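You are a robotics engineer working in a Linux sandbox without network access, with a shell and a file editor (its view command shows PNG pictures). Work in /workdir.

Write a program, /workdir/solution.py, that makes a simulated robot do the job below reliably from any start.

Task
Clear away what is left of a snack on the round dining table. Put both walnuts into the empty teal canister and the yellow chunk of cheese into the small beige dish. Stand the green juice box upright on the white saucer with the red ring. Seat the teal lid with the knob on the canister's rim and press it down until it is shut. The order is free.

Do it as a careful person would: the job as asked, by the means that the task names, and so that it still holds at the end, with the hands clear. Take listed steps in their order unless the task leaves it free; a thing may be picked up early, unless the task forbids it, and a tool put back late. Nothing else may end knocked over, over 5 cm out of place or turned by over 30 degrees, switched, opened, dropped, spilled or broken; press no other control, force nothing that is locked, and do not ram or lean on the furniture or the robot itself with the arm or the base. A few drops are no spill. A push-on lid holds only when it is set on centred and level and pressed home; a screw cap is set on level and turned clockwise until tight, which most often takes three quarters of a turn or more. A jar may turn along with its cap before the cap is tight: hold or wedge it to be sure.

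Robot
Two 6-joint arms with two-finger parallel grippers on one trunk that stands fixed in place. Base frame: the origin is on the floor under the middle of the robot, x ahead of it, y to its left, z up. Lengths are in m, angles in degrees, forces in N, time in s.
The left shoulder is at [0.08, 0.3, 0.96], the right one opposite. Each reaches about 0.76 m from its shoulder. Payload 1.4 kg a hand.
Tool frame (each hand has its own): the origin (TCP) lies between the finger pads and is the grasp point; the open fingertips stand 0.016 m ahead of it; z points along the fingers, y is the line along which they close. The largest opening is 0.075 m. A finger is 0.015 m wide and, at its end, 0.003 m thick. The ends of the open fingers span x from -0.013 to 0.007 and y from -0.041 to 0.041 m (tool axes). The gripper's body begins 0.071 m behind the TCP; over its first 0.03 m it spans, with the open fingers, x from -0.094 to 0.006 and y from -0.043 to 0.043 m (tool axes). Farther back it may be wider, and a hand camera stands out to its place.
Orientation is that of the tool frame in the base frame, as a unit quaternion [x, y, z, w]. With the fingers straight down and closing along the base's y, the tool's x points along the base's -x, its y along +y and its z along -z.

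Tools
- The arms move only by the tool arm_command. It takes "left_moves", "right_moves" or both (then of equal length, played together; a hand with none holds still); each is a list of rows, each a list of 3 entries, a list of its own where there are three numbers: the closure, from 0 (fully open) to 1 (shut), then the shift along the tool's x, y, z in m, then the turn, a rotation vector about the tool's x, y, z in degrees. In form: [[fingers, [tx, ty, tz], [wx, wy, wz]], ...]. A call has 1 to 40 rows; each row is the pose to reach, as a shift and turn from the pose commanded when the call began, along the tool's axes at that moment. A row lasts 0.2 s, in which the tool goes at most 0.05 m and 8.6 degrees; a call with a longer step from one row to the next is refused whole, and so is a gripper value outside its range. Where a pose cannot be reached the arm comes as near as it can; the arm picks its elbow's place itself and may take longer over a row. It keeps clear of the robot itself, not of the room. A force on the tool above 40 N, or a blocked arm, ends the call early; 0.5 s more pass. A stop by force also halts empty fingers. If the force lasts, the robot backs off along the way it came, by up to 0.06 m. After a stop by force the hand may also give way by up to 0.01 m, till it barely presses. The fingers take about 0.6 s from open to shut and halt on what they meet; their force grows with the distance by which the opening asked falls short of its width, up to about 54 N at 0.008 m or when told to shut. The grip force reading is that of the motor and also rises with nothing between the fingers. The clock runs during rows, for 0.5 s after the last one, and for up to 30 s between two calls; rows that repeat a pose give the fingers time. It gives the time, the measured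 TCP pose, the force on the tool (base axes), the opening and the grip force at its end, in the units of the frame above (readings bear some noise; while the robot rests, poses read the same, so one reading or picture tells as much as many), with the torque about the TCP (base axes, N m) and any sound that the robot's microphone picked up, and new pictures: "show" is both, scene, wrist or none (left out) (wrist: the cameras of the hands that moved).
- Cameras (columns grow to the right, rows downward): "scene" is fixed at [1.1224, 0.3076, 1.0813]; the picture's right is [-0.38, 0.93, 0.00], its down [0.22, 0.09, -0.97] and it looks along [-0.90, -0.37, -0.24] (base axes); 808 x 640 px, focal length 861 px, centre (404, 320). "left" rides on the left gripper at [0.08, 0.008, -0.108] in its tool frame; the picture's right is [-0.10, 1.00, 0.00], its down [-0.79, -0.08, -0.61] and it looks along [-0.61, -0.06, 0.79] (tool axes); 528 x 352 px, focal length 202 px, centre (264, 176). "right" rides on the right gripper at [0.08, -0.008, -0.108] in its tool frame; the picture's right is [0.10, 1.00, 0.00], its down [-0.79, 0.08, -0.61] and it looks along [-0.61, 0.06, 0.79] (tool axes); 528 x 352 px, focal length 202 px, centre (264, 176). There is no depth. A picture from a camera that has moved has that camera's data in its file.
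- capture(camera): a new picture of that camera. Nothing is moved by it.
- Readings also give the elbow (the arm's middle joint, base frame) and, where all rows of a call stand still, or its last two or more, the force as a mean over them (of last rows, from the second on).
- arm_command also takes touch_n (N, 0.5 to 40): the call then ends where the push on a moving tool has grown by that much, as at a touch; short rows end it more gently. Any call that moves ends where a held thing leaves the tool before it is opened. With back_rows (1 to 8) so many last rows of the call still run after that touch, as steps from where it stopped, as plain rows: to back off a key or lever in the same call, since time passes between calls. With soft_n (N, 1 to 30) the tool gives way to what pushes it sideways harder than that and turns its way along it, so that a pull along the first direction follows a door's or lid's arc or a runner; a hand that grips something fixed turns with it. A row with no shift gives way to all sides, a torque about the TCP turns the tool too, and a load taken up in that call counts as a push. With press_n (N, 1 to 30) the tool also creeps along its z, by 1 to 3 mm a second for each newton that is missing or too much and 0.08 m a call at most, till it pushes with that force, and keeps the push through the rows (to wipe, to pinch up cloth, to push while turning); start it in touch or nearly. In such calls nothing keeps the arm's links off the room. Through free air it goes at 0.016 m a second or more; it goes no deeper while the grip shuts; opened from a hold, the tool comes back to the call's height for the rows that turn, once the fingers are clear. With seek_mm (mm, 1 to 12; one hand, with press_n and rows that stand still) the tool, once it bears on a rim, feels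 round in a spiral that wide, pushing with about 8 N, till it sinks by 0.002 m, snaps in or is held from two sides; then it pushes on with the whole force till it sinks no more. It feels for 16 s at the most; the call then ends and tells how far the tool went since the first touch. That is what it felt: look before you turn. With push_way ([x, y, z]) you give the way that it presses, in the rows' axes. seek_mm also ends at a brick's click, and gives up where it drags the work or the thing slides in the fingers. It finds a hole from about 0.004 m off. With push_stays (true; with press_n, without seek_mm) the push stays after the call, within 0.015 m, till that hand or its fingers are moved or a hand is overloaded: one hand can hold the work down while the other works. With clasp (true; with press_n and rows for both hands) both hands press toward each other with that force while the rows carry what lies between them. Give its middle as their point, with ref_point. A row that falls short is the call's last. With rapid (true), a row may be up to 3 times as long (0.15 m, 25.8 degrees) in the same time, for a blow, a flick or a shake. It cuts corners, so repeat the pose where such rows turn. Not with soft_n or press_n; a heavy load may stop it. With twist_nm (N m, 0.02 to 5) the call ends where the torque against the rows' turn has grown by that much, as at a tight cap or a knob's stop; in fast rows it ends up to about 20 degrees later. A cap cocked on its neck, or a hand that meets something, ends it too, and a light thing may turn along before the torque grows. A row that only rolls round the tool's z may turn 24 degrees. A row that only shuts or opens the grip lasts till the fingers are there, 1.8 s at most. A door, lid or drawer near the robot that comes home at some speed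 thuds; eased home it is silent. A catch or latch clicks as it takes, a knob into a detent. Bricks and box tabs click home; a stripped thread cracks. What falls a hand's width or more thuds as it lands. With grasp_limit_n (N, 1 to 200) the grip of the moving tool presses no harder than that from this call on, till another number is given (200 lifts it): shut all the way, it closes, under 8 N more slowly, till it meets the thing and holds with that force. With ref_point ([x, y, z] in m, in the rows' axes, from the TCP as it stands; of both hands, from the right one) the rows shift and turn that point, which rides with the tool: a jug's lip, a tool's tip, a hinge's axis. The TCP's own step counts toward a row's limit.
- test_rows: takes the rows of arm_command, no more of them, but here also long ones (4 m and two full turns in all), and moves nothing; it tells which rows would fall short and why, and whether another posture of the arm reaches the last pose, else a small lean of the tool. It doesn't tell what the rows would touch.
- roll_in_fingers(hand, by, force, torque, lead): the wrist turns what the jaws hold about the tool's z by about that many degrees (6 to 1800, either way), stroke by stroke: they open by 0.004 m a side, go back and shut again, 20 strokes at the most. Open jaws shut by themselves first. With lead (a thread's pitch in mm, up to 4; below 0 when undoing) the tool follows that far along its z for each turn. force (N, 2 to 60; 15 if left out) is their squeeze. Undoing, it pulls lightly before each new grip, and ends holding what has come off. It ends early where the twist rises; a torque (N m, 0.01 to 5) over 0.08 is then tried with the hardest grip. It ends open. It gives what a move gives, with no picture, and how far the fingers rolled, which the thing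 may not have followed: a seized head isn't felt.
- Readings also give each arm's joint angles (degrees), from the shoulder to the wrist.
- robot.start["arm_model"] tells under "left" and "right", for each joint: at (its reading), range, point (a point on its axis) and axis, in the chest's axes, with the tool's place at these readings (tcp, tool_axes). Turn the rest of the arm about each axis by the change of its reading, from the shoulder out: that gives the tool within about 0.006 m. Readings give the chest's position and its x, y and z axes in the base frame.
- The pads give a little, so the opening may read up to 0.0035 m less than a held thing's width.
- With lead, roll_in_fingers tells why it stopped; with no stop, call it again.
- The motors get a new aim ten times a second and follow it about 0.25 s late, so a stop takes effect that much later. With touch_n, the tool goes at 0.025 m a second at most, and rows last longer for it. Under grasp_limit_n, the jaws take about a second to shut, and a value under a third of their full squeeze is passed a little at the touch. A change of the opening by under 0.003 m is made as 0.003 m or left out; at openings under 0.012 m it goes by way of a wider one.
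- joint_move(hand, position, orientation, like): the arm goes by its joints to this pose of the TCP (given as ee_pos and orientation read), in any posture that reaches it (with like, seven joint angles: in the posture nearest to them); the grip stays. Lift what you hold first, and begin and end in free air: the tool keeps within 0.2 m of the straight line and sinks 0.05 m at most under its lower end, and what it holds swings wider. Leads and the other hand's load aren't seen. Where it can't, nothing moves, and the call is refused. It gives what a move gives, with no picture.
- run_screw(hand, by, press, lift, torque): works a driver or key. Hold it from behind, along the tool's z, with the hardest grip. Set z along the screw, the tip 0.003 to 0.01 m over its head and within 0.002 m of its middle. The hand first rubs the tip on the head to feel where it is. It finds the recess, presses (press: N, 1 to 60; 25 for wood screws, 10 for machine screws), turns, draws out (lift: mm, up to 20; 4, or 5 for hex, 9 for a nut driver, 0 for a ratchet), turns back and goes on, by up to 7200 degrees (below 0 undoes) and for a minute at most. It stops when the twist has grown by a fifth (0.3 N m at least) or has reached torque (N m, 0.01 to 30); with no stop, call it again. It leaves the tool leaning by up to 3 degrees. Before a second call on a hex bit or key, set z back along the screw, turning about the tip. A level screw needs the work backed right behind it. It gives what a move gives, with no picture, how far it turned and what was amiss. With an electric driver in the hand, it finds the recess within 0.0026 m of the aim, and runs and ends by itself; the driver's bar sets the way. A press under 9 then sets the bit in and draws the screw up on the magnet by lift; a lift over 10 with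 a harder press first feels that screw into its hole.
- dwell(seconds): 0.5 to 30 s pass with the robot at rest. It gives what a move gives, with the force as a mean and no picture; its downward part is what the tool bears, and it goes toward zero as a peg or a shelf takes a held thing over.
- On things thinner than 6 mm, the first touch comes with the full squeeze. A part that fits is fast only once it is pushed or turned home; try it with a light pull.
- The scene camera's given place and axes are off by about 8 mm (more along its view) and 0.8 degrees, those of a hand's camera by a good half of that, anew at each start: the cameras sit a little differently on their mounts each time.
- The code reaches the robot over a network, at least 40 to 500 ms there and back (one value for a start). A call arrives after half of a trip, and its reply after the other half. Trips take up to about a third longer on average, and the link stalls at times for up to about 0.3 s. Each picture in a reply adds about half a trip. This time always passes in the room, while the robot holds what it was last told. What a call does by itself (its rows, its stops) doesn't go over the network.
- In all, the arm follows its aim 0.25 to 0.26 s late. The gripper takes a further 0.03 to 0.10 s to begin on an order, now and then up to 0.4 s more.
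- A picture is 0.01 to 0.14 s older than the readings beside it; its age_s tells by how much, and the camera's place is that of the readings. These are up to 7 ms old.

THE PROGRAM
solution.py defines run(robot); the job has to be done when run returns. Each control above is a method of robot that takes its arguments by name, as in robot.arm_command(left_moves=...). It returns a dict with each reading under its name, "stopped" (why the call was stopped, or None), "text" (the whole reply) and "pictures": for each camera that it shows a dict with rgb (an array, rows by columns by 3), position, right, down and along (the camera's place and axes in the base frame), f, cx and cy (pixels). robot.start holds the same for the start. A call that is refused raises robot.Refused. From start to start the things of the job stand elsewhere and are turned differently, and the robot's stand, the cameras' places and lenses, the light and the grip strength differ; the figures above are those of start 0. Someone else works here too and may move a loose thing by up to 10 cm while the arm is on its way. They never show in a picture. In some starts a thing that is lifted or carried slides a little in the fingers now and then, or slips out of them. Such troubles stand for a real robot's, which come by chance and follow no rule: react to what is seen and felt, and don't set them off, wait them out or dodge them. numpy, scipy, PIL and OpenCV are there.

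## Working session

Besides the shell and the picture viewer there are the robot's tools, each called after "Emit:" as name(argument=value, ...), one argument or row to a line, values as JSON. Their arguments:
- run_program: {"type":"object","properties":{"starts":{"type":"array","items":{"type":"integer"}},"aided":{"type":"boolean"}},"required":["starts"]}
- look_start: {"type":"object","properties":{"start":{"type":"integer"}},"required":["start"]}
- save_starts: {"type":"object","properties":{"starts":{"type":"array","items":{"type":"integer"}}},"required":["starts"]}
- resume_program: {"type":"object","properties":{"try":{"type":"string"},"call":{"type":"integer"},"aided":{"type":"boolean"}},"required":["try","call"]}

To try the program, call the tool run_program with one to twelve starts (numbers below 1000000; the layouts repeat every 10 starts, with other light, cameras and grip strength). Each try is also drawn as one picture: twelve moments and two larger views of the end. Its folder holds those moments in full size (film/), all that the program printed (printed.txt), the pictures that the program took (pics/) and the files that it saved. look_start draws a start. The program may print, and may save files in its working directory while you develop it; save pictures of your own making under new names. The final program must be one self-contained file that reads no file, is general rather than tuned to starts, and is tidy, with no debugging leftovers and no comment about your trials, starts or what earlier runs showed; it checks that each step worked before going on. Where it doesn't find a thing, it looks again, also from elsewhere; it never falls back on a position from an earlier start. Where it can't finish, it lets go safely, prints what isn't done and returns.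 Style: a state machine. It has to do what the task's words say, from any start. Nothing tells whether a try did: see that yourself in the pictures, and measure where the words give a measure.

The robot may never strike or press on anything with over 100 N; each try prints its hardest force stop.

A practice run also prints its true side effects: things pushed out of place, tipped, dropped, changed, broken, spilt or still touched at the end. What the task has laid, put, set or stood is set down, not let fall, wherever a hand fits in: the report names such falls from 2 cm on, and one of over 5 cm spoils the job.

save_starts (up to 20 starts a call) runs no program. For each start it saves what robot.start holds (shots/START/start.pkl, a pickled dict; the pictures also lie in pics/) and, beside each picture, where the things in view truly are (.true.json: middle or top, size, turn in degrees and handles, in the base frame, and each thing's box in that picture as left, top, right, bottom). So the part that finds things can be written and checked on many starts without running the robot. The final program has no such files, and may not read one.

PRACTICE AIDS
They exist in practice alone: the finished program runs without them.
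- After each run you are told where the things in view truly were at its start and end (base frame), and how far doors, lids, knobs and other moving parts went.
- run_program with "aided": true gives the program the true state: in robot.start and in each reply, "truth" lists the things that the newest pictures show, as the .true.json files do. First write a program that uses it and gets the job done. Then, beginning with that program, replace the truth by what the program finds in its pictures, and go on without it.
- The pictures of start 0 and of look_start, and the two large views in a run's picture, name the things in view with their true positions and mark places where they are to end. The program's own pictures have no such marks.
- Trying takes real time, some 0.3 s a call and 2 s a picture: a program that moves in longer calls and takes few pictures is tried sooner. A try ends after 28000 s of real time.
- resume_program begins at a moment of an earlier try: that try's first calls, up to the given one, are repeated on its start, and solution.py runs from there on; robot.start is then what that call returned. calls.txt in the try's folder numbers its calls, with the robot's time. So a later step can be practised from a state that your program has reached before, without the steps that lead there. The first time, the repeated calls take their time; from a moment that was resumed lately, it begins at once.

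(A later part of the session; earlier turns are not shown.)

```bash
cd /workdir; ls; ls dev dev/src; wc -l dev/src/*
```

```text
dev
pics
runs
shots
solution.py
start0
dev:
an1.py
an2.py
an3.py
an4.py
build.sh
colstat.py
data
dataset.py
debug.py
ds.py
events.py
explore1.py
explore2.py
explore3.py
fing.py
fitlib.py
flow.sh
ident.py
kin.py
layouts.py
lib.py
m1.png
m2.png
montage.py
replay.py
src
src_011
sub.py
t_col.py
t_conf.py
t_fp.py
t_plan.py
t_print.py
t_shape.py
t_tp.py
t_world.py

dev/src:
00_head.py
10_shapes.py
20_vision.py
30_arm.py
35_motion.py
40_world.py
50_plan.py
60_task.py
  138 dev/src/00_head.py
  121 dev/src/10_shapes.py
  438 dev/src/20_vision.py
   90 dev/src/30_arm.py
  131 dev/src/35_motion.py
  242 dev/src/40_world.py
  300 dev/src/50_plan.py
  444 dev/src/60_task.py
 1904 total
```

```bash
cd /workdir; cat dev/src/00_head.py dev/src/10_shapes.py dev/src/60_task.py
```

```text
"""Clear a snack from the round dining table with two arms.

The walnuts go into the canister, the cheese into the dish, the juice box onto
the saucer, and the lid is pressed onto the canister.

The hand cameras find the things by fitting their outlines. The same outlines,
with the table's edge and the fingers, calibrate each arm and camera while the
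robot works. A state machine picks one job at a time, looks before it grips and
before it lets go, and checks each result.
"""

from contextlib import suppress
from copy import copy
from dataclasses import dataclass, field, replace
from enum import Enum, auto
from functools import cache
from itertools import pairwise, product

import cv2
import numpy as np
from scipy.optimize import least_squares
from scipy.spatial.transform import Rotation

TABLE_Z = 0.74
TABLE_RADIUS = 0.49
FULL_GAP = 0.075
UP = np.array([0.0, 0.0, 1.0])
EYE = np.eye(3)


# ---------------------------------------------------------------- geometry

def cross(a, b):
    """Cross product along the last axis; quicker than numpy's on small arrays."""
    return a[..., [1, 2, 0]] * b[..., [2, 0, 1]] - a[..., [2, 0, 1]] * b[..., [1, 2, 0]]


def turn(vector):
    """Rotation matrix of a rotation vector."""
    return cv2.Rodrigues(np.asarray(vector, float))[0]


def turn_vector(matrix):
    return Rotation.from_matrix(matrix).as_rotvec()


def make_pose(position, rotation=EYE):
    pose = np.eye(4)
    pose[:3, :3], pose[:3, 3] = rotation, position
    return pose


def inverse(pose):
    return make_pose(-pose[:3, :3].T @ pose[:3, 3], pose[:3, :3].T)


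def transform(pose, points):
    return points @ pose[:3, :3].T + pose[:3, 3]


def shifted(pose, shift):
    return make_pose(pose[:3, 3] + shift, pose[:3, :3])


def nudged(pose, step):
    """The pose after a shift and a turn about its own origin, both in base axes."""
    return make_pose(pose[:3, 3] + step[:3], turn(step[3:]) @ pose[:3, :3])


def step_between(start, end):
    return np.r_[end[:3, 3] - start[:3, 3], turn_vector(end[:3, :3] @ start[:3, :3].T)]


def on_table(x, y, yaw=0.0):
    return make_pose([x, y, TABLE_Z], turn(UP * yaw))


def tool_pose(position, yaw, tilt):
    """Fingers down, leaning forward by tilt and facing along yaw."""
    fingers_down = np.diag([-1.0, 1.0, -1.0])
    return make_pose(position, turn(UP * yaw) @ turn([0, -tilt, 0]) @ fingers_down)


def yaw_of(pose):
    """Heading of a tool or thing, taken from its level y axis."""
    return np.arctan2(-pose[0, 1], pose[1, 1])


def heading(yaw):
    return np.array([np.cos(yaw), np.sin(yaw), 0.0])


def lean_of(pose):
    """Angle between a thing's own z axis and the vertical."""
    return np.arccos(np.clip(pose[2, 2], -1, 1))


def wrapped(angle, period=2 * np.pi):
    return (angle + period / 2) % period - period / 2


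def flat_distance(a, b):
    return np.linalg.norm(a[:2, 3] - b[:2, 3])


def line(start, end, pace):
    """Poses from one to another, easing in and out, at most a pace or 6 degrees apart."""
    step = step_between(start, end)
    count = 1 + int(1.6 * max(np.linalg.norm(step[:3]) / pace, np.linalg.norm(step[3:]) / np.radians(6), 1))
    return [nudged(start, step * (1 - np.cos(np.pi * k / count)) / 2) for k in range(1, count + 1)]


def lathe(profile, count=48):
    """Points of a body of revolution, from (radius, height) pairs."""
    angle = np.linspace(0, 2 * np.pi, count, endpoint=False)
    return np.vstack([np.c_[r * np.cos(angle), r * np.sin(angle), np.full(count, z)]
                      for r, z in profile])


def ball(count=240):
    index = np.arange(count) + 0.5
    z = 1 - 2 * index / count
    angle = index * np.pi * (3 - np.sqrt(5))
    return np.c_[np.sqrt(1 - z * z) * np.cos(angle), np.sqrt(1 - z * z) * np.sin(angle), z]


def rounded_box(size, radius):
    """A box with rounded edges that stands on z = 0."""
    unit = ball()
    return unit * radius + np.sign(unit) * (np.array(size) / 2 - radius) + UP * size[2] / 2


def lattice(low, high, spacing):
    """Points that fill a box."""
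    axes = [np.linspace(a, b, int(np.ceil((b - a) / spacing)) + 1) for a, b in zip(low, high)]
    return np.array(list(product(*axes)))


# ------------------------------------------------------------------ shapes

PRINT_ROWS = 45


@dataclass(eq=False)
class Part:
    """A convex piece of a thing whose outline shows against its surroundings."""
    points: np.ndarray
    colour: str
    roughness: float = 0.0004   # how far the real outline may stray from this one
    halo: float = 0.0           # pixels by which its edge seems to lie farther out
    facing: np.ndarray = None   # outward normal, where it is a flat patch


@dataclass(eq=False)
class Kind:
    """A sort of thing. Its frame has its origin under its middle, where it stands."""
    name: str
    parts: list
    fill: str               # colour of the pixels inside the first part's outline
    solids: list            # upright prisms round it: half length, half width, rounding, height
    clarity: float          # share of its outline that has to show as an edge for it to be found
    period: float = 0.0     # turn after which it looks the same; 0 where it is round
    floor: float = None     # height at which it bears what is put in or on it
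    grip: tuple = None      # where the fingers take it, and its widths along x and y there
    squeeze: float = 0.0
    mass: float = 0.0

    @property
    def radius(self):
        return max(np.hypot(a, b) + rounding for a, b, rounding, _ in self.solids)

    @property
    def height(self):
        return max(solid[3] for solid in self.solids)

    def points(self):
        return np.vstack([part.points for part in self.parts])


def carton_parts():
    """The juice box: its bulging body, its cap and the white labels on its narrow sides."""
    corners = np.array(list(product((-1, 1), repeat=2)))
    body = np.vstack([np.c_[corners * half, np.full(4, z)] for half, z in
                      (((0.0226, 0.0172), 0.0), ((0.0236, 0.0182), 0.05), ((0.0238, 0.0180), 0.104))])
    labels = [Part(np.array([(0.0232 * side, y, z) for y in (-0.0158, 0.0158) for z in (0.002, 0.098)]),
                   "label", 0.001, facing=side * EYE[0]) for side in (1, -1)]
    return [Part(body, "green", 0.0008), Part(lathe([(0.0135, 0.111), (0.0135, 0.121)], 24), "green"), *labels]


def carton_sides():
    """A grid of points on each printed side of the juice box, with the side's outward normal."""
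    heights = np.linspace(0.006, 0.094, PRINT_ROWS)
    for sign in (1, -1):
        yield np.array(list(product([0.0232 * sign], np.linspace(-0.013, 0.013, 14), heights))), sign * EYE[0]
        yield np.array(list(product(np.linspace(-0.019, 0.019, 20), [0.018 * sign], heights))), sign * EYE[1]


TABLE = Kind("table", [Part(lathe([(TABLE_RADIUS - 0.002, 0), (TABLE_RADIUS + 0.002, -0.007)], 180),
                            "wood", 0.003)], "wood", [(0, 0, TABLE_RADIUS, 0)], 0.0)
CANISTER = Kind("canister", [Part(lathe([(0.051, 0), (0.053, 0.002), (0.053, 0.1345)], 64), "teal"),
                             Part(lathe([(0.0514, 0.1345)], 64), "steel", 0.0006)],
                "tin", [(0, 0, 0.053, 0.135)], 0.45)
SAUCER = Kind("saucer", [Part(lathe([(0.068, 0.0162)], 64), "pale", halo=0.5)],
              "pale", [(0, 0, 0.068, 0.018)], 0.55, floor=0.004)
DISH = Kind("dish", [Part(lathe([(0.036, 0.0308)]), "pale", halo=0.3)],
            "beige", [(0, 0, 0.036, 0.031)], 0.65, floor=0.0105)
# The glass ornaments hardly show, so each doily stands for what is on it.
DOILY = Kind("doily", [Part(lathe([(0.058, 0.002)]), "pale", 0.004)], "pale", [(0, 0, 0.055, 0.09)], 0.45)
JUICE = Kind("juice box", carton_parts(), "carton", [(0.024, 0.019, 0, 0.11), (0, 0, 0.014, 0.121)], 0.42, np.pi,
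             grip=((0, 0, 0.074), 0.048, 0.037), squeeze=12, mass=0.2)
LID = Kind("lid", [Part(lathe([(0.0558, 0), (0.0558, 0.015), (0.050, 0.020), (0.03, 0.024)], 64), "teal"),
                   Part(ball() * [0.011, 0.011, 0.006] + UP * 0.038, "nut")],
           "teal", [(0, 0, 0.056, 0.025), (0, 0, 0.011, 0.044)], 0.5,
           grip=((0, 0, 0.045), 0.022, 0.022), squeeze=40, mass=0.05)
CHEESE = Kind("cheese", [Part(rounded_box([0.034, 0.0305, 0.0408], 0.005), "yellow")],
              "yellow", [(0.013, 0.011, 0.004, 0.041)], 0.6, np.pi,
              grip=((0, 0, 0.031), 0.034, 0.030), squeeze=4, mass=0.04)
WALNUT = Kind("walnut", [Part(ball() * [0.0193, 0.0155, 0.0148] + UP * 0.0148, "nut", 0.0008)],
              "nut", [(0.004, 0, 0.016, 0.029)], 0.62, np.pi,
              grip=((0, 0, 0.0205), 0.039, 0.031), squeeze=20, mass=0.01)
SPOT = Kind("free place", [], "wood", [(0, 0, 0, 0)], 0.0, floor=0.0005)
KINDS = (CANISTER, JUICE, LID, SAUCER, CHEESE, WALNUT, DISH)
DESTINATIONS = {WALNUT: CANISTER, CHEESE: DISH, JUICE: SAUCER, LID: CANISTER}
LID_SEAT = 0.1205                   # height of the shut lid's lower edge
SAUCER_RING = (0.0595, 0.0135)      # radius and height of the red ring

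PAD_MIDDLE = np.array([-0.003, 0.0, 0.0])      # in the tool frame
# A finger's outline as its hand's camera sees it: x, y beyond the inner face, z.
FINGER_OUTLINE = np.array([
    (0.0079, 0.0216, -0.050), (0.0077, 0.0135, -0.030), (0.0071, 0.0067, -0.012),
    (0.0067, 0.0023, 0.014), (0.0032, 0.0, 0.016), (-0.005, 0.0, 0.016),
    (-0.0188, 0.0, 0.0), (-0.0333, 0.0, -0.020)])
# A finger's sections: z, least x, greatest x, thickness.
FINGER_SECTIONS = np.array([
    (-0.070, -0.094, 0.010, 0.027), (-0.052, -0.094, 0.010, 0.025), (-0.041, -0.092, 0.009, 0.019),
    (-0.031, -0.052, 0.008, 0.014), (-0.020, -0.035, 0.008, 0.010), (0.0, -0.019, 0.007, 0.005),
    (0.016, -0.005, 0.006, 0.002)])


@cache
def finger_points(gap, sign):
    """Points on the edges of one finger, in the tool frame."""
    points = []
    for z in np.linspace(-0.070, 0.016, 16):
        low, high, thick = (np.interp(z, FINGER_SECTIONS[:, 0], FINGER_SECTIONS[:, k]) for k in (1, 2, 3))
        for x in np.linspace(low, high, 2 + int((high - low) / 0.018)):
            points += [(x, gap / 2, z), (x, gap / 2 + thick, z)]
    return np.array(points) * [1, sign, 1]


def balls(points, radius):
    return np.c_[points, np.full(len(points), radius)]


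# The rest of the hand as balls (x, y, z, radius): body, wrist, the camera's stalk and the camera.
HAND_BALLS = np.vstack([balls(lattice((-0.084, -0.034, -0.095), (-0.002, 0.034, -0.081), 0.018), 0.012),
                        balls(lattice((-0.044, 0, -0.17), (-0.044, 0, -0.12), 0.02), 0.035),
                        balls(lattice((0.0, 0, -0.113), (0.07, 0, -0.113), 0.015), 0.013),
                        balls([(0.086, 0, -0.114)], 0.026)])
# ----------------------------------------------------------- state machine

# Places from which the left hand views the table (x, y, z, yaw, tilt); mirrored for the right one.
OUTLOOKS = ((0.33, 0.38, 0.98, -40, 5), (0.27, 0.30, 0.98, 0, 0), (0.30, 0.12, 0.98, -45, 0),
            (0.30, 0.10, 0.98, 5, 8), (0.38, 0.16, 0.96, -65, 10), (0.42, 0.14, 0.97, -15, 12),
            (0.44, 0.24, 0.97, 15, 15))
PARKING = (0.26, 0.48, 1.0, 40, 6)
OVER_ALL = TABLE_Z + CANISTER.height + 0.025
MOST_SLIDE = 0.02
SEATING_FORCES = (7, 12)
SHUTTING_FORCES = (14, 20, 26, 32)
MOST_TRIES = 10
MOST_CARRIES = 5
MOST_SURVEYS = 2
MOST_STEPS = 200


class State(Enum):
    CALIBRATE = auto()
    SURVEY = auto()
    CHOOSE = auto()
    APPROACH = auto()
    GRASP = auto()
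    CARRY = auto()
    SET_DOWN = auto()
    PRESS = auto()
    CHECK = auto()
    VERIFY = auto()
    RECOVER = auto()
    FINISH = auto()


def station(arm, place):
    x, y, z, yaw, tilt = place
    return tool_pose([x, arm.sign * y, z], arm.sign * np.radians(yaw), np.radians(tilt))


class Task:
    def __init__(self, robot):
        self.robot = robot
        self.arms = [Arm(robot, side) for side in ("left", "right")]
        self.world = World(self.arms)
        self.planner = Planner(self.world)
        self.view = self.plan = self.load = self.destination = self.place = self.placed = None
        self.walnuts_in = 0
        self.lid_shut = self.verified = False
        self.tries = dict.fromkeys(DESTINATIONS, 0)
        self.surveys = {}       # how often each missing kind has been searched for
        self.carries = 0        # how often the present load has been brought to a destination
        self.generator = np.random.default_rng(0)

    def run(self):
        state = State.CALIBRATE
        for _ in range(MOST_STEPS):
            try:
                state = getattr(self, state.name.lower())()
            except Stopped as reason:
                print(f"{state.name}: {reason}")
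                state = State.RECOVER
            if state is State.FINISH:
                break
        self.finish()

    # Looking and moving

    def load_of(self, arm):
        return self.load if self.load and arm is self.plan.arm else None

    def look(self, arm, focus=None):
        """Take a picture into the world model; return the things that it shows."""
        shot, picture = arm.photograph()
        self.view = shot.view(picture)
        if self.load_of(arm):
            self.view.hide_load(self.fit_load(self.view, shot.tool()))
        seen = self.world.observe(shot, self.view, focus)
        arm.wobble = shot.wobble.copy()
        return seen

    def fit_load(self, view, tool):
        """Find how the held thing now sits in the fingers; it may have slid down or turned."""
        kind, pose = self.load.kind, tool @ self.load.grip
        spread = np.array([0.01, 0.002, 0.01, 0.03, 0.25, 0.05] if kind is LID else [0.003] * 3 + [0.03] * 3)
        before = Body(kind, pose, spread)
        if self.load.imprint:
            found, likeness = view.find_print(pose, tool[:3, 3], *self.load.imprint)
            after, better = Body(kind, found, spread), likeness > 0.65
        else:
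            trials = [Body(kind, shifted(pose, -UP * slide), spread, tool[:3, :3]) for slide in (0, 0.005, 0.01, 0.015)]
            for trial in trials:
                view.align([trial], 11 if kind is LID else 4)
            after = max(trials, key=view.agreement)
            better = view.confirms(after) and view.agreement(after) > 1.2 * max(view.agreement(before), 0) + 4
        if better:
            self.load.grip = inverse(tool) @ after.pose
        return after if better else before

    def travel(self, arm, goal):
        """Move clear of all things to a pose."""
        load = self.load_of(arm)
        waypoints = self.planner.route(arm, arm.tool, arm.angles, goal, arm.gap, load)
        if waypoints is None:
            raise Stopped("no clear route")
        arm.follow([pose for a, b in pairwise(waypoints) for pose in line(a, b, 0.025 if load else 0.04)])
        if np.linalg.norm(step_between(arm.tool, goal)[:3]) > 0.025:
            raise Stopped("something holds the arm back")

    def rise(self, arm, height):
        """Bring the tool up to a height, drawing it back where it would not reach."""
        start = arm.tool
< truncated lines 369-390 >
...        yield [aimed(rotation, [-ahead, side, 1]) for ahead in (0.4, 0.7) for rotation in rotations]

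    def seek(self, arm, kind, place):
        """Look for a thing round a place from a few sides; return whether one was seen."""
        for group in self.viewpoints(arm, place + UP * kind.height / 2):
            for view in group:
                if self.planner.route(arm, arm.tool, arm.angles, view, arm.gap, self.load_of(arm)):
                    self.travel(arm, view)
                    if any(body.kind is kind and flat_distance(body.pose, make_pose(place)) < 0.14
                           for body in self.look(arm)):
                        return True
                    break
        return False

    def sees(self, arm, thing):
        """Whether a picture shows a thing about where it was. If not, it is looked for, and forgotten if in vain."""
        place = thing.pose[:3, 3].copy()
        if thing in self.look(arm, thing):
            return True
        print(f"The {thing.kind.name} does not show where it was")
        thing.support = min(thing.support, 1)
        if (thing in self.world.things or thing.kind in self.world.missing()) and not self.seek(arm, thing.kind, place):
            self.world.forget(thing)
        return False

    def visit(self, arm, place):
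        """Bring an empty hand to a place high over the table."""
        goal = station(arm, place)
        if np.linalg.norm(step_between(arm.tool, goal)[:3]) < 0.02:
            return
        if self.world.table is None:
            arm.jump(arm.solve(goal, arm.chain.guess(goal)))
        else:
            self.travel(arm, goal)

    def other(self, arm):
        return self.arms[arm is self.arms[0]]

    # What is left to do

    def is_placed(self, body):
        return any(bearer.kind is DESTINATIONS[body.kind] for bearer in self.world.bearers(body))

    def undone(self):
        lid_off = any(lid.pose[2, 3] < TABLE_Z + LID_SEAT / 2 and lid.support >= ESTABLISHED for lid in self.world.best(LID))
        done = {WALNUT: self.walnuts_in >= 2, LID: self.lid_shut and not lid_off,
                **{kind: any(map(self.is_placed, self.world.best(kind))) for kind in (CHEESE, JUICE)}}
        return [kind for kind in DESTINATIONS if not done[kind]]

    # States

    def calibrate(self):
        """View the table with both hands; find the cameras, the arms' errors and the things."""
        for arm in self.arms:
            arm.slide(UP * 0.08, 0.03)
        self.visit(self.arms[1], PARKING)
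        photographs = []
        for arm in self.arms:
            own = []
            for place in OUTLOOKS:
                self.visit(arm, place)
                own.append(arm.photograph())
            self.visit(arm, PARKING)
            arm.mount, arm.mount_information = locate_camera([picture for _, picture in own], arm.mount)
            photographs += own
        self.world.begin(photographs)
        return State.CHOOSE

    def survey(self):
        """Look again from several places, a little different each time, until what was missing is found."""
        self.surveys = {kind: count + 1 for kind, count in self.surveys.items()}
        searching = bool(self.world.missing())
        for arm in self.arms:
            self.visit(self.other(arm), PARKING)
            arm.set_fingers(FULL_GAP)
            for place in OUTLOOKS:
                self.visit(arm, place + self.generator.uniform(-1, 1, 5) * [0.015, 0.03, 0.005, 15, 0])
                self.look(arm)
                if searching and not self.world.missing():
                    return State.CHOOSE
        return State.CHOOSE

    def choose(self):
        """Pick the job that is easiest now. The lid waits until the rest is done or given up."""
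        self.surveys = {kind: self.surveys.get(kind, 0) for kind in self.world.missing()}
        if any(count < MOST_SURVEYS for count in self.surveys.values()):
            return State.SURVEY
        kinds = [kind for kind in self.undone() if self.tries[kind] < MOST_TRIES * (2 if kind is WALNUT else 1)
                 and self.world.one(DESTINATIONS[kind])]
        for group in ([kind for kind in kinds if kind is not LID], [kind for kind in kinds if kind is LID]):
            jobs = [(thing, self.world.one(DESTINATIONS[kind])) for kind in group for thing in self.world.best(kind)]
            if plan := self.planner.plan_next(jobs):
                self.plan, self.carries, self.verified = plan, 0, False
                self.tries[plan.thing.kind] += 1
                return State.APPROACH
            if jobs:
                for thing, _ in jobs:
                    self.tries[thing.kind] += MOST_TRIES // 2
                return State.SURVEY
        return State.FINISH if self.verified else State.VERIFY

    def approach(self):
        """Hover over the thing and see whether all is still as planned."""
        arm, thing, pick = self.plan.arm, self.plan.thing, self.plan.pick
        planned = thing.pose.copy()
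        self.visit(self.other(arm), PARKING)
        arm.set_fingers(pick.gap)
        self.travel(arm, pick.hover)
        if not self.sees(arm, thing):
            return State.CHOOSE
        change = step_between(planned, thing.pose)
        turned = thing.kind is not WALNUT and abs(wrapped(change[5], np.pi)) > 0.08
        obstacles = self.planner.others(thing, *self.world.bearers(thing))
        if (np.linalg.norm(change[:2]) > 0.008 or turned
                or not self.planner.approach(arm, pick.hover, grip_pose(thing, pick.goal), pick.gap, obstacles)):
            return State.CHOOSE
        return State.GRASP

    def grasp(self):
        """Go down round the thing, look once more, shut the fingers and lift it."""
        arm, thing, pick = self.plan.arm, self.plan.thing, self.plan.pick
        goal = grip_pose(thing, pick.goal)
        arm.follow(line(arm.tool, shifted(goal, UP * 0.002), 0.012))
        self.look(arm, thing)
        if thing not in self.world.things or flat_distance(goal, grip_pose(thing, goal)) > 0.008:
            raise Stopped(f"the {thing.kind.name} has moved")
        arm.settle(grip_pose(thing, goal), 0.002)
        grip = inverse(arm.tool) @ thing.pose
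        grip[1, 3] = 0.0
        arm.set_fingers(0.0, thing.kind.squeeze, 3)
        if abs(arm.gap - self.plan.width) > 0.008:
            self.world.relocate(thing, thing.pose)
            raise Stopped(f"the fingers did not close on the {thing.kind.name}")
        self.world.forget(thing)
        self.take(Load(thing.kind, grip, arm.gap, self.view.read_print(thing.pose) if thing.kind is JUICE else None))
        arm.follow(line(arm.tool, shifted(arm.tool, UP * LIFT), 0.01))
        self.look(arm)
        slid = inverse(self.load.grip)[2, 3] - thing.kind.grip[0][2] > MOST_SLIDE
        if slid and self.tries[thing.kind] < MOST_TRIES // 2:
            print(f"The {thing.kind.name} has slid down in the fingers; it is put back and taken anew")
            self.plan.stopover = standing(SPOT, on_table(*thing.pose[:2, 3]))
        return State.CARRY

    def take(self, load):
        self.load = load
        self.world.stock[load.kind] -= 1
        self.plan.arm.chain.payload = (load.kind.mass, transform(load.grip, UP * load.kind.height / 2))

    def drop_record(self):
        """Note that the hand is empty and its load is on the table again."""
        self.world.stock[self.load.kind] += 1
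        self.plan.arm.chain.payload, self.plan.arm.press = (0.0, np.zeros(3)), 0.0
        self.load = None

    def is_holding(self):
        return self.load is not None and abs(self.plan.arm.gap - self.load.width) < 0.008

    def carry(self):
        """Bring the load over its destination and see whether that is still there; else over a free place."""
        arm = self.plan.arm
        if not self.is_holding():
            raise Stopped(f"the {self.load.kind.name} has slipped out")
        self.carries += 1
        self.destination = self.plan.stopover or self.world.one(DESTINATIONS[self.load.kind])
        self.place = self.destination and self.planner.placing(arm, self.load, self.destination)
        if not self.place or self.carries == MOST_CARRIES:
            self.choose_stopover()
            return State.CARRY if self.plan.stopover and self.carries < 2 * MOST_CARRIES else State.FINISH
        planned = self.destination.pose.copy()
        self.travel(arm, self.place.hover)
        if self.plan.stopover:
            return State.SET_DOWN
        if self.sees(arm, self.destination) and flat_distance(planned, self.destination.pose) < 0.008:
            return State.SET_DOWN
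        return State.CARRY

    def choose_stopover(self):
        arm = self.plan.arm
        held = Body(self.load.kind, arm.tool @ self.load.grip, None)
        self.plan.stopover = next((spot for spot in self.planner.free_places(held, self.plan.thing.pose[:3, 3])[:30]
                                   if self.planner.placing(arm, self.load, spot)), None)

    def release_pose(self):
        """Where the tool has to be, as load and destination were last seen."""
        poses = self.planner.release_poses(self.load, self.destination)
        return min((goal for _, goal, _ in poses), key=lambda goal: np.linalg.norm(step_between(goal, self.place.goal)))

    def set_down(self):
        """Line the load up just over its destination, lower it and let go."""
        arm, above = self.plan.arm, self.place.hover[2, 3] - self.place.goal[2, 3] - 0.008
        for _ in range(2 if self.load.kind is LID else 1):
            arm.follow(line(arm.tool, shifted(self.release_pose(), UP * above), 0.01))
            self.look(arm, self.destination)
        if not self.is_holding():
            raise Stopped(f"the {self.load.kind.name} has slipped out")
        if not (self.plan.stopover or self.destination in self.world.things):
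            raise Stopped(f"the {self.destination.kind.name} is not where it was")
        goal = self.release_pose()
        arm.settle(shifted(goal, UP * above), 0.001 if self.load.kind is LID else 0.0025)
        if self.load.kind is LID and not self.plan.stopover:
            return State.PRESS
        arm.follow(line(arm.tool, goal, 0.008))
        if self.destination.kind.floor:
            arm.follow([goal] * 4, 9.81 * self.load.kind.mass + 1)
        self.let_go()
        return State.CHECK

    def let_go(self):
        """Open the fingers a little and take the hand up off the thing."""
        arm, load = self.plan.arm, self.load
        pose = arm.tool @ load.grip
        pose = shifted(on_table(*pose[:2, 3], yaw_of(pose)), UP * (self.destination.kind.floor or LID_SEAT))
        self.placed = Body(load.kind, pose, np.array([0.01, 0.01, 0.002, 0.05, 0.05, 0.3]), support=ESTABLISHED)
        arm.set_fingers(load.width + 0.012, rows=2)
        self.drop_record()
        if load.kind is WALNUT and not self.plan.stopover:
            self.placed = None
        else:
            self.world.things.append(self.placed)
        top = TABLE_Z + self.destination.kind.height
        self.rise(arm, max(top, self.placed.pose[2, 3] + load.kind.height if self.placed else 0.0) + 0.035)

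    def press(self):
        """Seat the lid on the rim, then press it home with the open fingertips, which cannot pull it off again."""
        arm, goal = self.plan.arm, self.release_pose()
        arm.heard = ""
        arm.follow(line(arm.tool, goal, 0.005))
        for force in SEATING_FORCES:
            arm.follow([goal] * 4, force)
            if arm.tool[2, 3] < goal[2, 3] + 0.005:
                break
        else:
            arm.follow(line(goal, self.place.hover, 0.008))
            self.world.relocate(self.destination, self.destination.pose)
            self.seek(arm, CANISTER, self.destination.pose[:3, 3])
            raise Stopped("the lid does not go down over the rim")
        arm.set_fingers(self.load.width + 0.012, rows=2)
        for force in SHUTTING_FORCES:
            arm.follow([goal] * 4, force)
            if arm.has_heard_snap():
                break
        arm.follow([goal] * 6)
        self.let_go()
        self.lid_shut = arm.has_heard_snap()
        return State.CHECK

    def check(self):
        """See that the thing is where it was put. A walnut is in the canister if it shows nowhere outside."""
        arm, placed, outside = self.plan.arm, self.placed, len(self.world.all(WALNUT))
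        if placed:
            self.sees(arm, placed)
            return State.CHOOSE
        self.look(arm)
        if len(self.world.all(WALNUT)) <= outside:
            self.walnuts_in += 1
            self.world.stock[WALNUT] -= 1
        return State.CHOOSE

    def verify(self):
        """Look once more at all that was put in place."""
        self.verified = True
        for thing in [*self.world.best(LID), *self.world.best(JUICE), *self.world.best(CHEESE)]:
            arm = self.arms[int(thing.pose[1, 3] < 0)]
            self.visit(self.other(arm), PARKING)
            arm.set_fingers(FULL_GAP)
            self.seek(arm, thing.kind, thing.pose[:3, 3])
        return State.CHOOSE

    def recover(self):
        """Get clear after a move that failed, and go on from what the hands then hold."""
        if self.world.table is None:
            return State.FINISH
        if self.is_holding():
            self.plan.arm.slide(UP * 0.01)
            return State.CARRY if self.carries < 2 * MOST_CARRIES else State.FINISH
        lost = self.load
        if lost:
            self.drop_record()
            self.plan.arm.set_fingers(self.plan.pick.gap)
        for arm in self.arms:
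            if arm.tool[2, 3] < OVER_ALL + 0.02:
                arm.set_fingers(max(arm.gap, self.plan.pick.gap) if self.plan else FULL_GAP)
                arm.slide(UP * 0.03)
                self.look(arm)
        if lost and lost.kind in self.world.missing():
            self.seek(self.plan.arm, lost.kind, np.r_[self.plan.arm.tool[:2, 3], TABLE_Z])
        return State.CHOOSE

    def finish(self):
        """Put down whatever is still held, take the hands away and tell what is left."""
        if self.is_holding():
            with suppress(Stopped):
                self.abandon()
        for arm in self.arms:
            with suppress(Stopped):
                self.visit(arm, PARKING)
        for kind in self.undone():
            print(f"Not done: the {kind.name}")

    def abandon(self):
        """Lower the load onto whatever is under it and let go."""
        arm = self.plan.arm
        points = transform(arm.tool @ self.load.grip, self.load.kind.points())
        obstacles = self.planner.others()
        drops = np.linspace(0, points[:, 2].min() - TABLE_Z, 40)
        drop = next((drop for drop in drops if obstacles.distance(points - UP * drop) < 0), drops[-1])
        arm.follow(line(arm.tool, shifted(arm.tool, -UP * drop), 0.008))
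        arm.set_fingers(self.load.width + 0.012, rows=2)
        self.drop_record()
        self.rise(arm, OVER_ALL + 0.035)


def run(robot):
    Task(robot).run()
```

```bash
cd /workdir; sed -n 100,135p dev/src/60_task.py; cat dev/src/40_world.py
```

```text
        waypoints = self.planner.route(arm, arm.tool, arm.angles, goal, arm.gap, load)
        if waypoints is None:
            raise Stopped("no clear route")
        arm.follow([pose for a, b in pairwise(waypoints) for pose in line(a, b, 0.025 if load else 0.04)])
        if np.linalg.norm(step_between(arm.tool, goal)[:3]) > 0.025:
            raise Stopped("something holds the arm back")

    def rise(self, arm, height):
        """Bring the tool up to a height, drawing it back where it would not reach."""
        start = arm.tool
        inward = (arm.chain.pivots[0] - start[:3, 3]) * [1, 1, 0]
        for back in (0.0, 0.3, 0.7):
            goal = shifted(start, (UP + back * inward / np.linalg.norm(inward)) * max(height - start[2, 3], 0.0))
            angles = arm.solve(goal)
            if angles is not None and arm.chain.room(angles) > 0:
                break
        arm.follow(line(start, goal, 0.012))

    def viewpoints(self, arm, place):
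        """Groups of poses, above all things, from which a place is in sight past the fingers and the load."""
        load, tool = self.load_of(arm), arm.tool
        bearing = np.arctan2(*(place - arm.chain.pivots[0])[1::-1])
        height = OVER_ALL + (tool[2, 3] - (tool @ load.grip)[2, 3] if load else 0.035)

        def aimed(rotation, sight):
            camera, sight = rotation @ arm.mount[:3, 3], rotation @ sight
            return make_pose(place - camera - sight * (place[2] - height - camera[2]) / sight[2], rotation)

        for yaw, side in ((0, 0.55), (0, -0.55), (0.6, 0.55), (-0.6, -0.55)) if load else ((0, 0), (0.9, 0), (-0.9, 0)):
            rotations = ([turn(UP * (bearing + yaw - yaw_of(tool))) @ tool[:3, :3]] if load
                         else [tool_pose(place, bearing + yaw, tilt)[:3, :3] for tilt in TILTS[1:6]])
            yield [aimed(rotation, [-ahead, side, 1]) for ahead in (0.4, 0.7) for rotation in rotations]

    def seek(self, arm, kind, place):
        """Look for a thing round a place from a few sides; return whether one was seen."""
        for group in self.viewpoints(arm, place + UP * kind.height / 2):
# ------------------------------------------------------------- world model

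ESTABLISHED = 3     # pictures after which a body counts as really there


@dataclass(eq=False)
class Shot:
    """What is kept of a picture: the arm's reading and the edges of each body seen."""
    arm: object
    angles: np.ndarray
    loads: np.ndarray
    gap: float
    lens: Camera
    wobble: np.ndarray = field(default_factory=lambda: np.zeros(6))
    sightings: dict = field(default_factory=dict)

    def tool(self):
        return nudged(self.arm.chain.true_forward(self.angles, self.loads)[0], self.wobble)

    def view(self, picture):
        view = View(picture, self.camera()[0].pose)
        view.hide_hand(self.tool(), self.gap)
        return view

    def camera(self):
        """The camera, and how its pose changes with the arm's errors and with the wobble."""
        chain = self.arm.chain
        tool, pivots, axes = chain.true_forward(self.angles, self.loads)
        tool = nudged(tool, self.wobble)
        pose = tool @ nudged(self.arm.mount, chain.errors[MOUNT])

        def about(centre):
            return np.block([[EYE, cross(EYE, pose[:3, 3] - centre).T], [np.zeros((3, 3)), EYE]])

        joints = np.c_[cross(axes, pose[:3, 3] - pivots), axes].T
        slopes = np.hstack([about(pivots[0]), joints, joints * (self.angles - chain.home), joints * self.loads,
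                            np.kron(np.eye(2), tool[:3, :3]), about(tool[:3, 3])])
        return Camera(pose, self.lens.focal, self.lens.centre), slopes


class World:
    """Where the things are and how the arms err, adjusted together over all pictures."""

    def __init__(self, arms):
        self.arms = arms
        self.shots = []
        self.table = None
        self.things = []
        self.stock = {kind: 2 if kind in (WALNUT, DOILY) else 1 for kind in (*KINDS, DOILY)}     # how many should be in sight
        self.covariances = {}

    def all(self, kind):
        """The bodies of a kind, the best supported first."""
        return sorted((body for body in self.things if body.kind is kind), key=lambda body: -body.support)

    def best(self, kind):
        return self.all(kind)[:self.stock[kind]]

    def one(self, kind):
        return next(iter(self.best(kind)), None)

    def missing(self):
        return [kind for kind in KINDS if len(self.all(kind)) < self.stock[kind]]

    def bearers(self, thing):
        """The saucer or dish that a thing is on or in, if any."""
        return [body for body in self.things if body.kind.floor and body is not thing
                and flat_distance(body.pose, thing.pose) < 0.8 * body.kind.radius]

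    def forget(self, body):
        self.things = [other for other in self.things if other is not body]

    def begin(self, photographs):
        """Go through the first pictures twice: to learn the arms' errors, then to find the things."""
        self.covariances = {arm: np.linalg.inv(arm.error_information()) for arm in self.arms}
        self.find_table([shot.view(picture) for shot, picture in photographs])
        for shot, picture in photographs:
            self.observe(shot, shot.view(picture), kinds=(CANISTER, LID, SAUCER, DISH))
        for shot, picture in photographs:
            self.shots.remove(shot)
            self.observe(shot, shot.view(picture), kinds=self.stock)
        self.things = [body for kind in self.stock for body in self.best(kind) if kind is not DOILY or body.support > 1]

    def find_table(self, views):
        """Place the table's disc where it covers the most wood and the least of anything else."""
        pixels = lattice((8, 8), np.array(views[0].hand.shape[::-1]) - 8, 16)
        spots, votes = [], []
        for view in views:
            spots.append(view.on_plane(pixels, TABLE_Z)[:, :2])
            votes.append((view.sample(view.masks["wood"], pixels[None])[0] - 0.35)
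                         * view.is_open(pixels[None], BEHIND_ALL)[0])
        spots, votes = np.vstack(spots), np.concatenate(votes)
        middle = max(lattice((0.5, -0.5), (1.1, 0.5), 0.0125),
                     key=lambda centre: votes[np.linalg.norm(spots - centre, axis=1) < TABLE_RADIUS].sum())
        self.table = standing(TABLE, on_table(*middle), 0.03)

    def aim(self, view, covariance):
        """Turn an uncertain camera until the known things fall on their colours."""
        probes = []
        for body in self.things:
            shape = body.kind.parts[0].points
            inner = shape.mean(axis=0) + 0.7 * (shape - shape.mean(axis=0))[::max(1, len(shape) // 16)]
            probes.append((transform(body.pose, inner), body.kind.fill, 1.0))
        for extra, worth in ((-0.015, 3.0), (0.015, -3.0)):
            probes.append((transform(self.table.pose, lathe([(TABLE_RADIUS + extra, 0)], 90)), "wood", worth))
        expected, generator = view.pose, np.random.default_rng(0)

        def agreement(step):
            view.pose = nudged(expected, step)
            return sum(worth * view.sample(view.masks[colour], view.project(points)[0][None]).mean()
                       for points, colour, worth in probes)

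        best = np.zeros(6)
        for scale in (1.0, 0.5, 0.25, 0.12):
            steps = best + scale * generator.multivariate_normal(np.zeros(6), covariance, 200)
            best = max([best, *steps], key=agreement)
        return nudged(expected, best)

    def observe(self, shot, view, focus=None, kinds=KINDS):
        """Take in a picture; return the things that it shows. The focus is the thing being worked on."""
        camera, slopes = shot.camera()
        covariance = (slopes[:, :-6] @ self.covariances[shot.arm] @ slopes[:, :-6].T
                      + slopes[:, -6:] @ np.diag(4 * WOBBLE_SPREAD ** 2) @ slopes[:, -6:].T)
        view.pose = camera.pose
        blur = view.focal * np.sqrt(np.diag(covariance)[3:].max())
        if blur > 3:
            view.pose = self.aim(view, covariance)
        view.arrange(self.things)
        known = [self.table] + [body for body in self.things if view.own_colours(body)[1] > 0.5]
        trials = [Body(body.kind, body.pose, np.minimum(body.spread, [0.002] * 3 + [0.1] * 3)) for body in known]
        view.align(trials, 11 if blur > 1.5 else 4, covariance)
        seen = {body: trial for body, trial in zip(known, trials) if body is self.table or view.confirms(trial)}
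        if focus in self.things and focus not in seen:
            self.refit(focus, view, seen)
        self.review(view, seen)
        for kind in kinds:
            if sum(body.kind is kind and body.support >= ESTABLISHED for body in seen) < self.stock[kind]:
                self.search(kind, view, seen)
        view.arrange(self.things)
        if blur > 3:
            view.align(list(seen.values()), 7, covariance)
        shot.sightings = {body: view.match(trial, 2) for body, trial in seen.items()}
        self.shots.append(shot)
        self.adjust(view.focal * 0.01 if blur > 3 else 1.0)
        view.pose = shot.camera()[0].pose
        return [body for body in seen if body is not self.table]

    def refit(self, old, view, seen):
        """Follow a body that is still near its place, even where only a part of it shows."""
        view.arrange([body for body in self.things if body is not old])
        climbed = shifted(view.climb(old.kind, old.pose[:2, 3])[1], UP * (old.pose[2, 3] - TABLE_Z))
        body = max((view.fit_standing(old.kind, pose) for pose in (old.pose, climbed)), key=view.agreement)
        if view.confirms(body) and view.agreement(body) > max(view.agreement(old), 0) + 12:
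            self.relocate(old, body.pose)
            seen[old] = standing(old.kind, body.pose, 0.01)
        view.arrange(self.things)

    def review(self, view, seen):
        """Count the picture for or against each body, and drop those that are not there."""
        for body in self.things:
            if body in seen:
                body.support = min(body.support + view.reveals(seen[body]), 3 * ESTABLISHED)
            elif view.refutes(body):
                body.support = 0
            elif body.support < ESTABLISHED and view.own_colours(body)[0] > 0.85:
                body.support -= 1
        self.things = [body for body in self.things if body.support > 0]

    def search(self, kind, view, seen):
        """Find things of a kind afresh; add the new ones, and move known ones that fit much better there."""
        others = [body for body in self.things if body.kind is not kind or body in seen and body.support >= ESTABLISHED]
        view.arrange(others)
        free = ~view.hand
        for body in others:
            free &= ~(view.silhouette(body, 2) & (view.masks[body.kind.fill] > 0 if body.kind.floor else True))
        for pose in view.candidates(kind, self.table, free)[:4]:
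            floors = [bearer.kind.floor for bearer in self.bearers(Body(kind, pose, None))] if kind.grip else []
            body = view.fit_standing(kind, shifted(pose, UP * max(floors, default=0.0)))
            if not view.reveals(body) or self.is_impossible(body, seen):
                continue
            old = next((old for old in self.all(kind) if flat_distance(old.pose, body.pose) < 1.5 * kind.radius), None)
            if old is None:
                self.things.append(body)
            elif view.agreement(body) > 1.3 * max(view.agreement(seen.get(old, old)), 0) + 6:
                self.relocate(old, body.pose)
            else:
                continue
            seen[old or body] = standing(kind, body.pose, 0.01)

    def relocate(self, body, pose):
        """Give a body a new pose; earlier pictures keep a copy at the old one."""
        former = replace(body)
        for shot in self.shots:
            if body in shot.sightings:
                shot.sightings[former] = shot.sightings.pop(body)
        body.pose = body.anchor = pose

    def is_impossible(self, body, seen):
        """Whether a body would be off the table, inside one in the picture, or far from where its like are."""
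        others = [other for other in seen if other.kind not in (TABLE, body.kind)
                  and not (other.kind.floor and body.kind.grip or other.kind.grip and body.kind.floor)]
        sure = [other for other in self.all(body.kind) if other.support >= ESTABLISHED]
        return (flat_distance(body.pose, self.table.pose) > TABLE_RADIUS - 0.5 * body.kind.radius
                or any(flat_distance(body.pose, other.pose) < 0.7 * (body.kind.radius + other.kind.radius)
                       for other in others)
                or len(sure) >= self.stock[body.kind]
                and all(other in seen or flat_distance(body.pose, other.pose) > 0.14 for other in sure))

    def adjust(self, slack):
        """Least squares for the arms' errors, each shot's wobble and all bodies' poses."""
        bodies = list(dict.fromkeys(body for shot in self.shots for body in shot.sightings))
        columns, size = {}, 0
        for owner in [*self.arms, *self.shots, *bodies]:
            width = len(ERROR_SPREAD) if owner in self.arms else 6
            columns[owner], size = np.arange(size, size + width), size + width
        for width in (4 * slack, 2 * slack, slack, 0.0, 0.0):
            normal, gradient = np.zeros((size, size)), np.zeros(size)
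            priors = [(arm, arm.error_information(), arm.chain.errors) for arm in self.arms]
            priors += [(shot, np.diag(WOBBLE_SPREAD ** -2), shot.wobble) for shot in self.shots]
            priors += [(body, body.information(), step_between(body.anchor, body.pose)) for body in bodies]
            for owner, information, offset in priors:
                normal[np.ix_(columns[owner], columns[owner])] = information
                gradient[columns[owner]] = information @ offset
            for shot in self.shots:
                camera, slopes = shot.camera()
                for body, edges in shot.sightings.items():
                    error, weight, by_camera, by_body = edges.errors(camera, body.pose, width)
                    accumulate(normal, gradient, np.r_[columns[shot.arm], columns[shot], columns[body]],
                               np.c_[by_camera @ slopes, by_body], error, weight)
            step = -np.linalg.solve(normal, gradient)
            for arm in self.arms:
                arm.chain.errors += step[columns[arm]]
            for shot in self.shots:
                shot.wobble += step[columns[shot]]
            for body in bodies:
                body.pose = nudged(body.pose, step[columns[body]])
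        # With the table held, the covariance tells how well a picture can be foreseen.
        normal[columns[self.table], columns[self.table]] += 1e6
        covariance = np.linalg.inv(normal)
        self.covariances = {arm: covariance[np.ix_(columns[arm], columns[arm])] for arm in self.arms}
```

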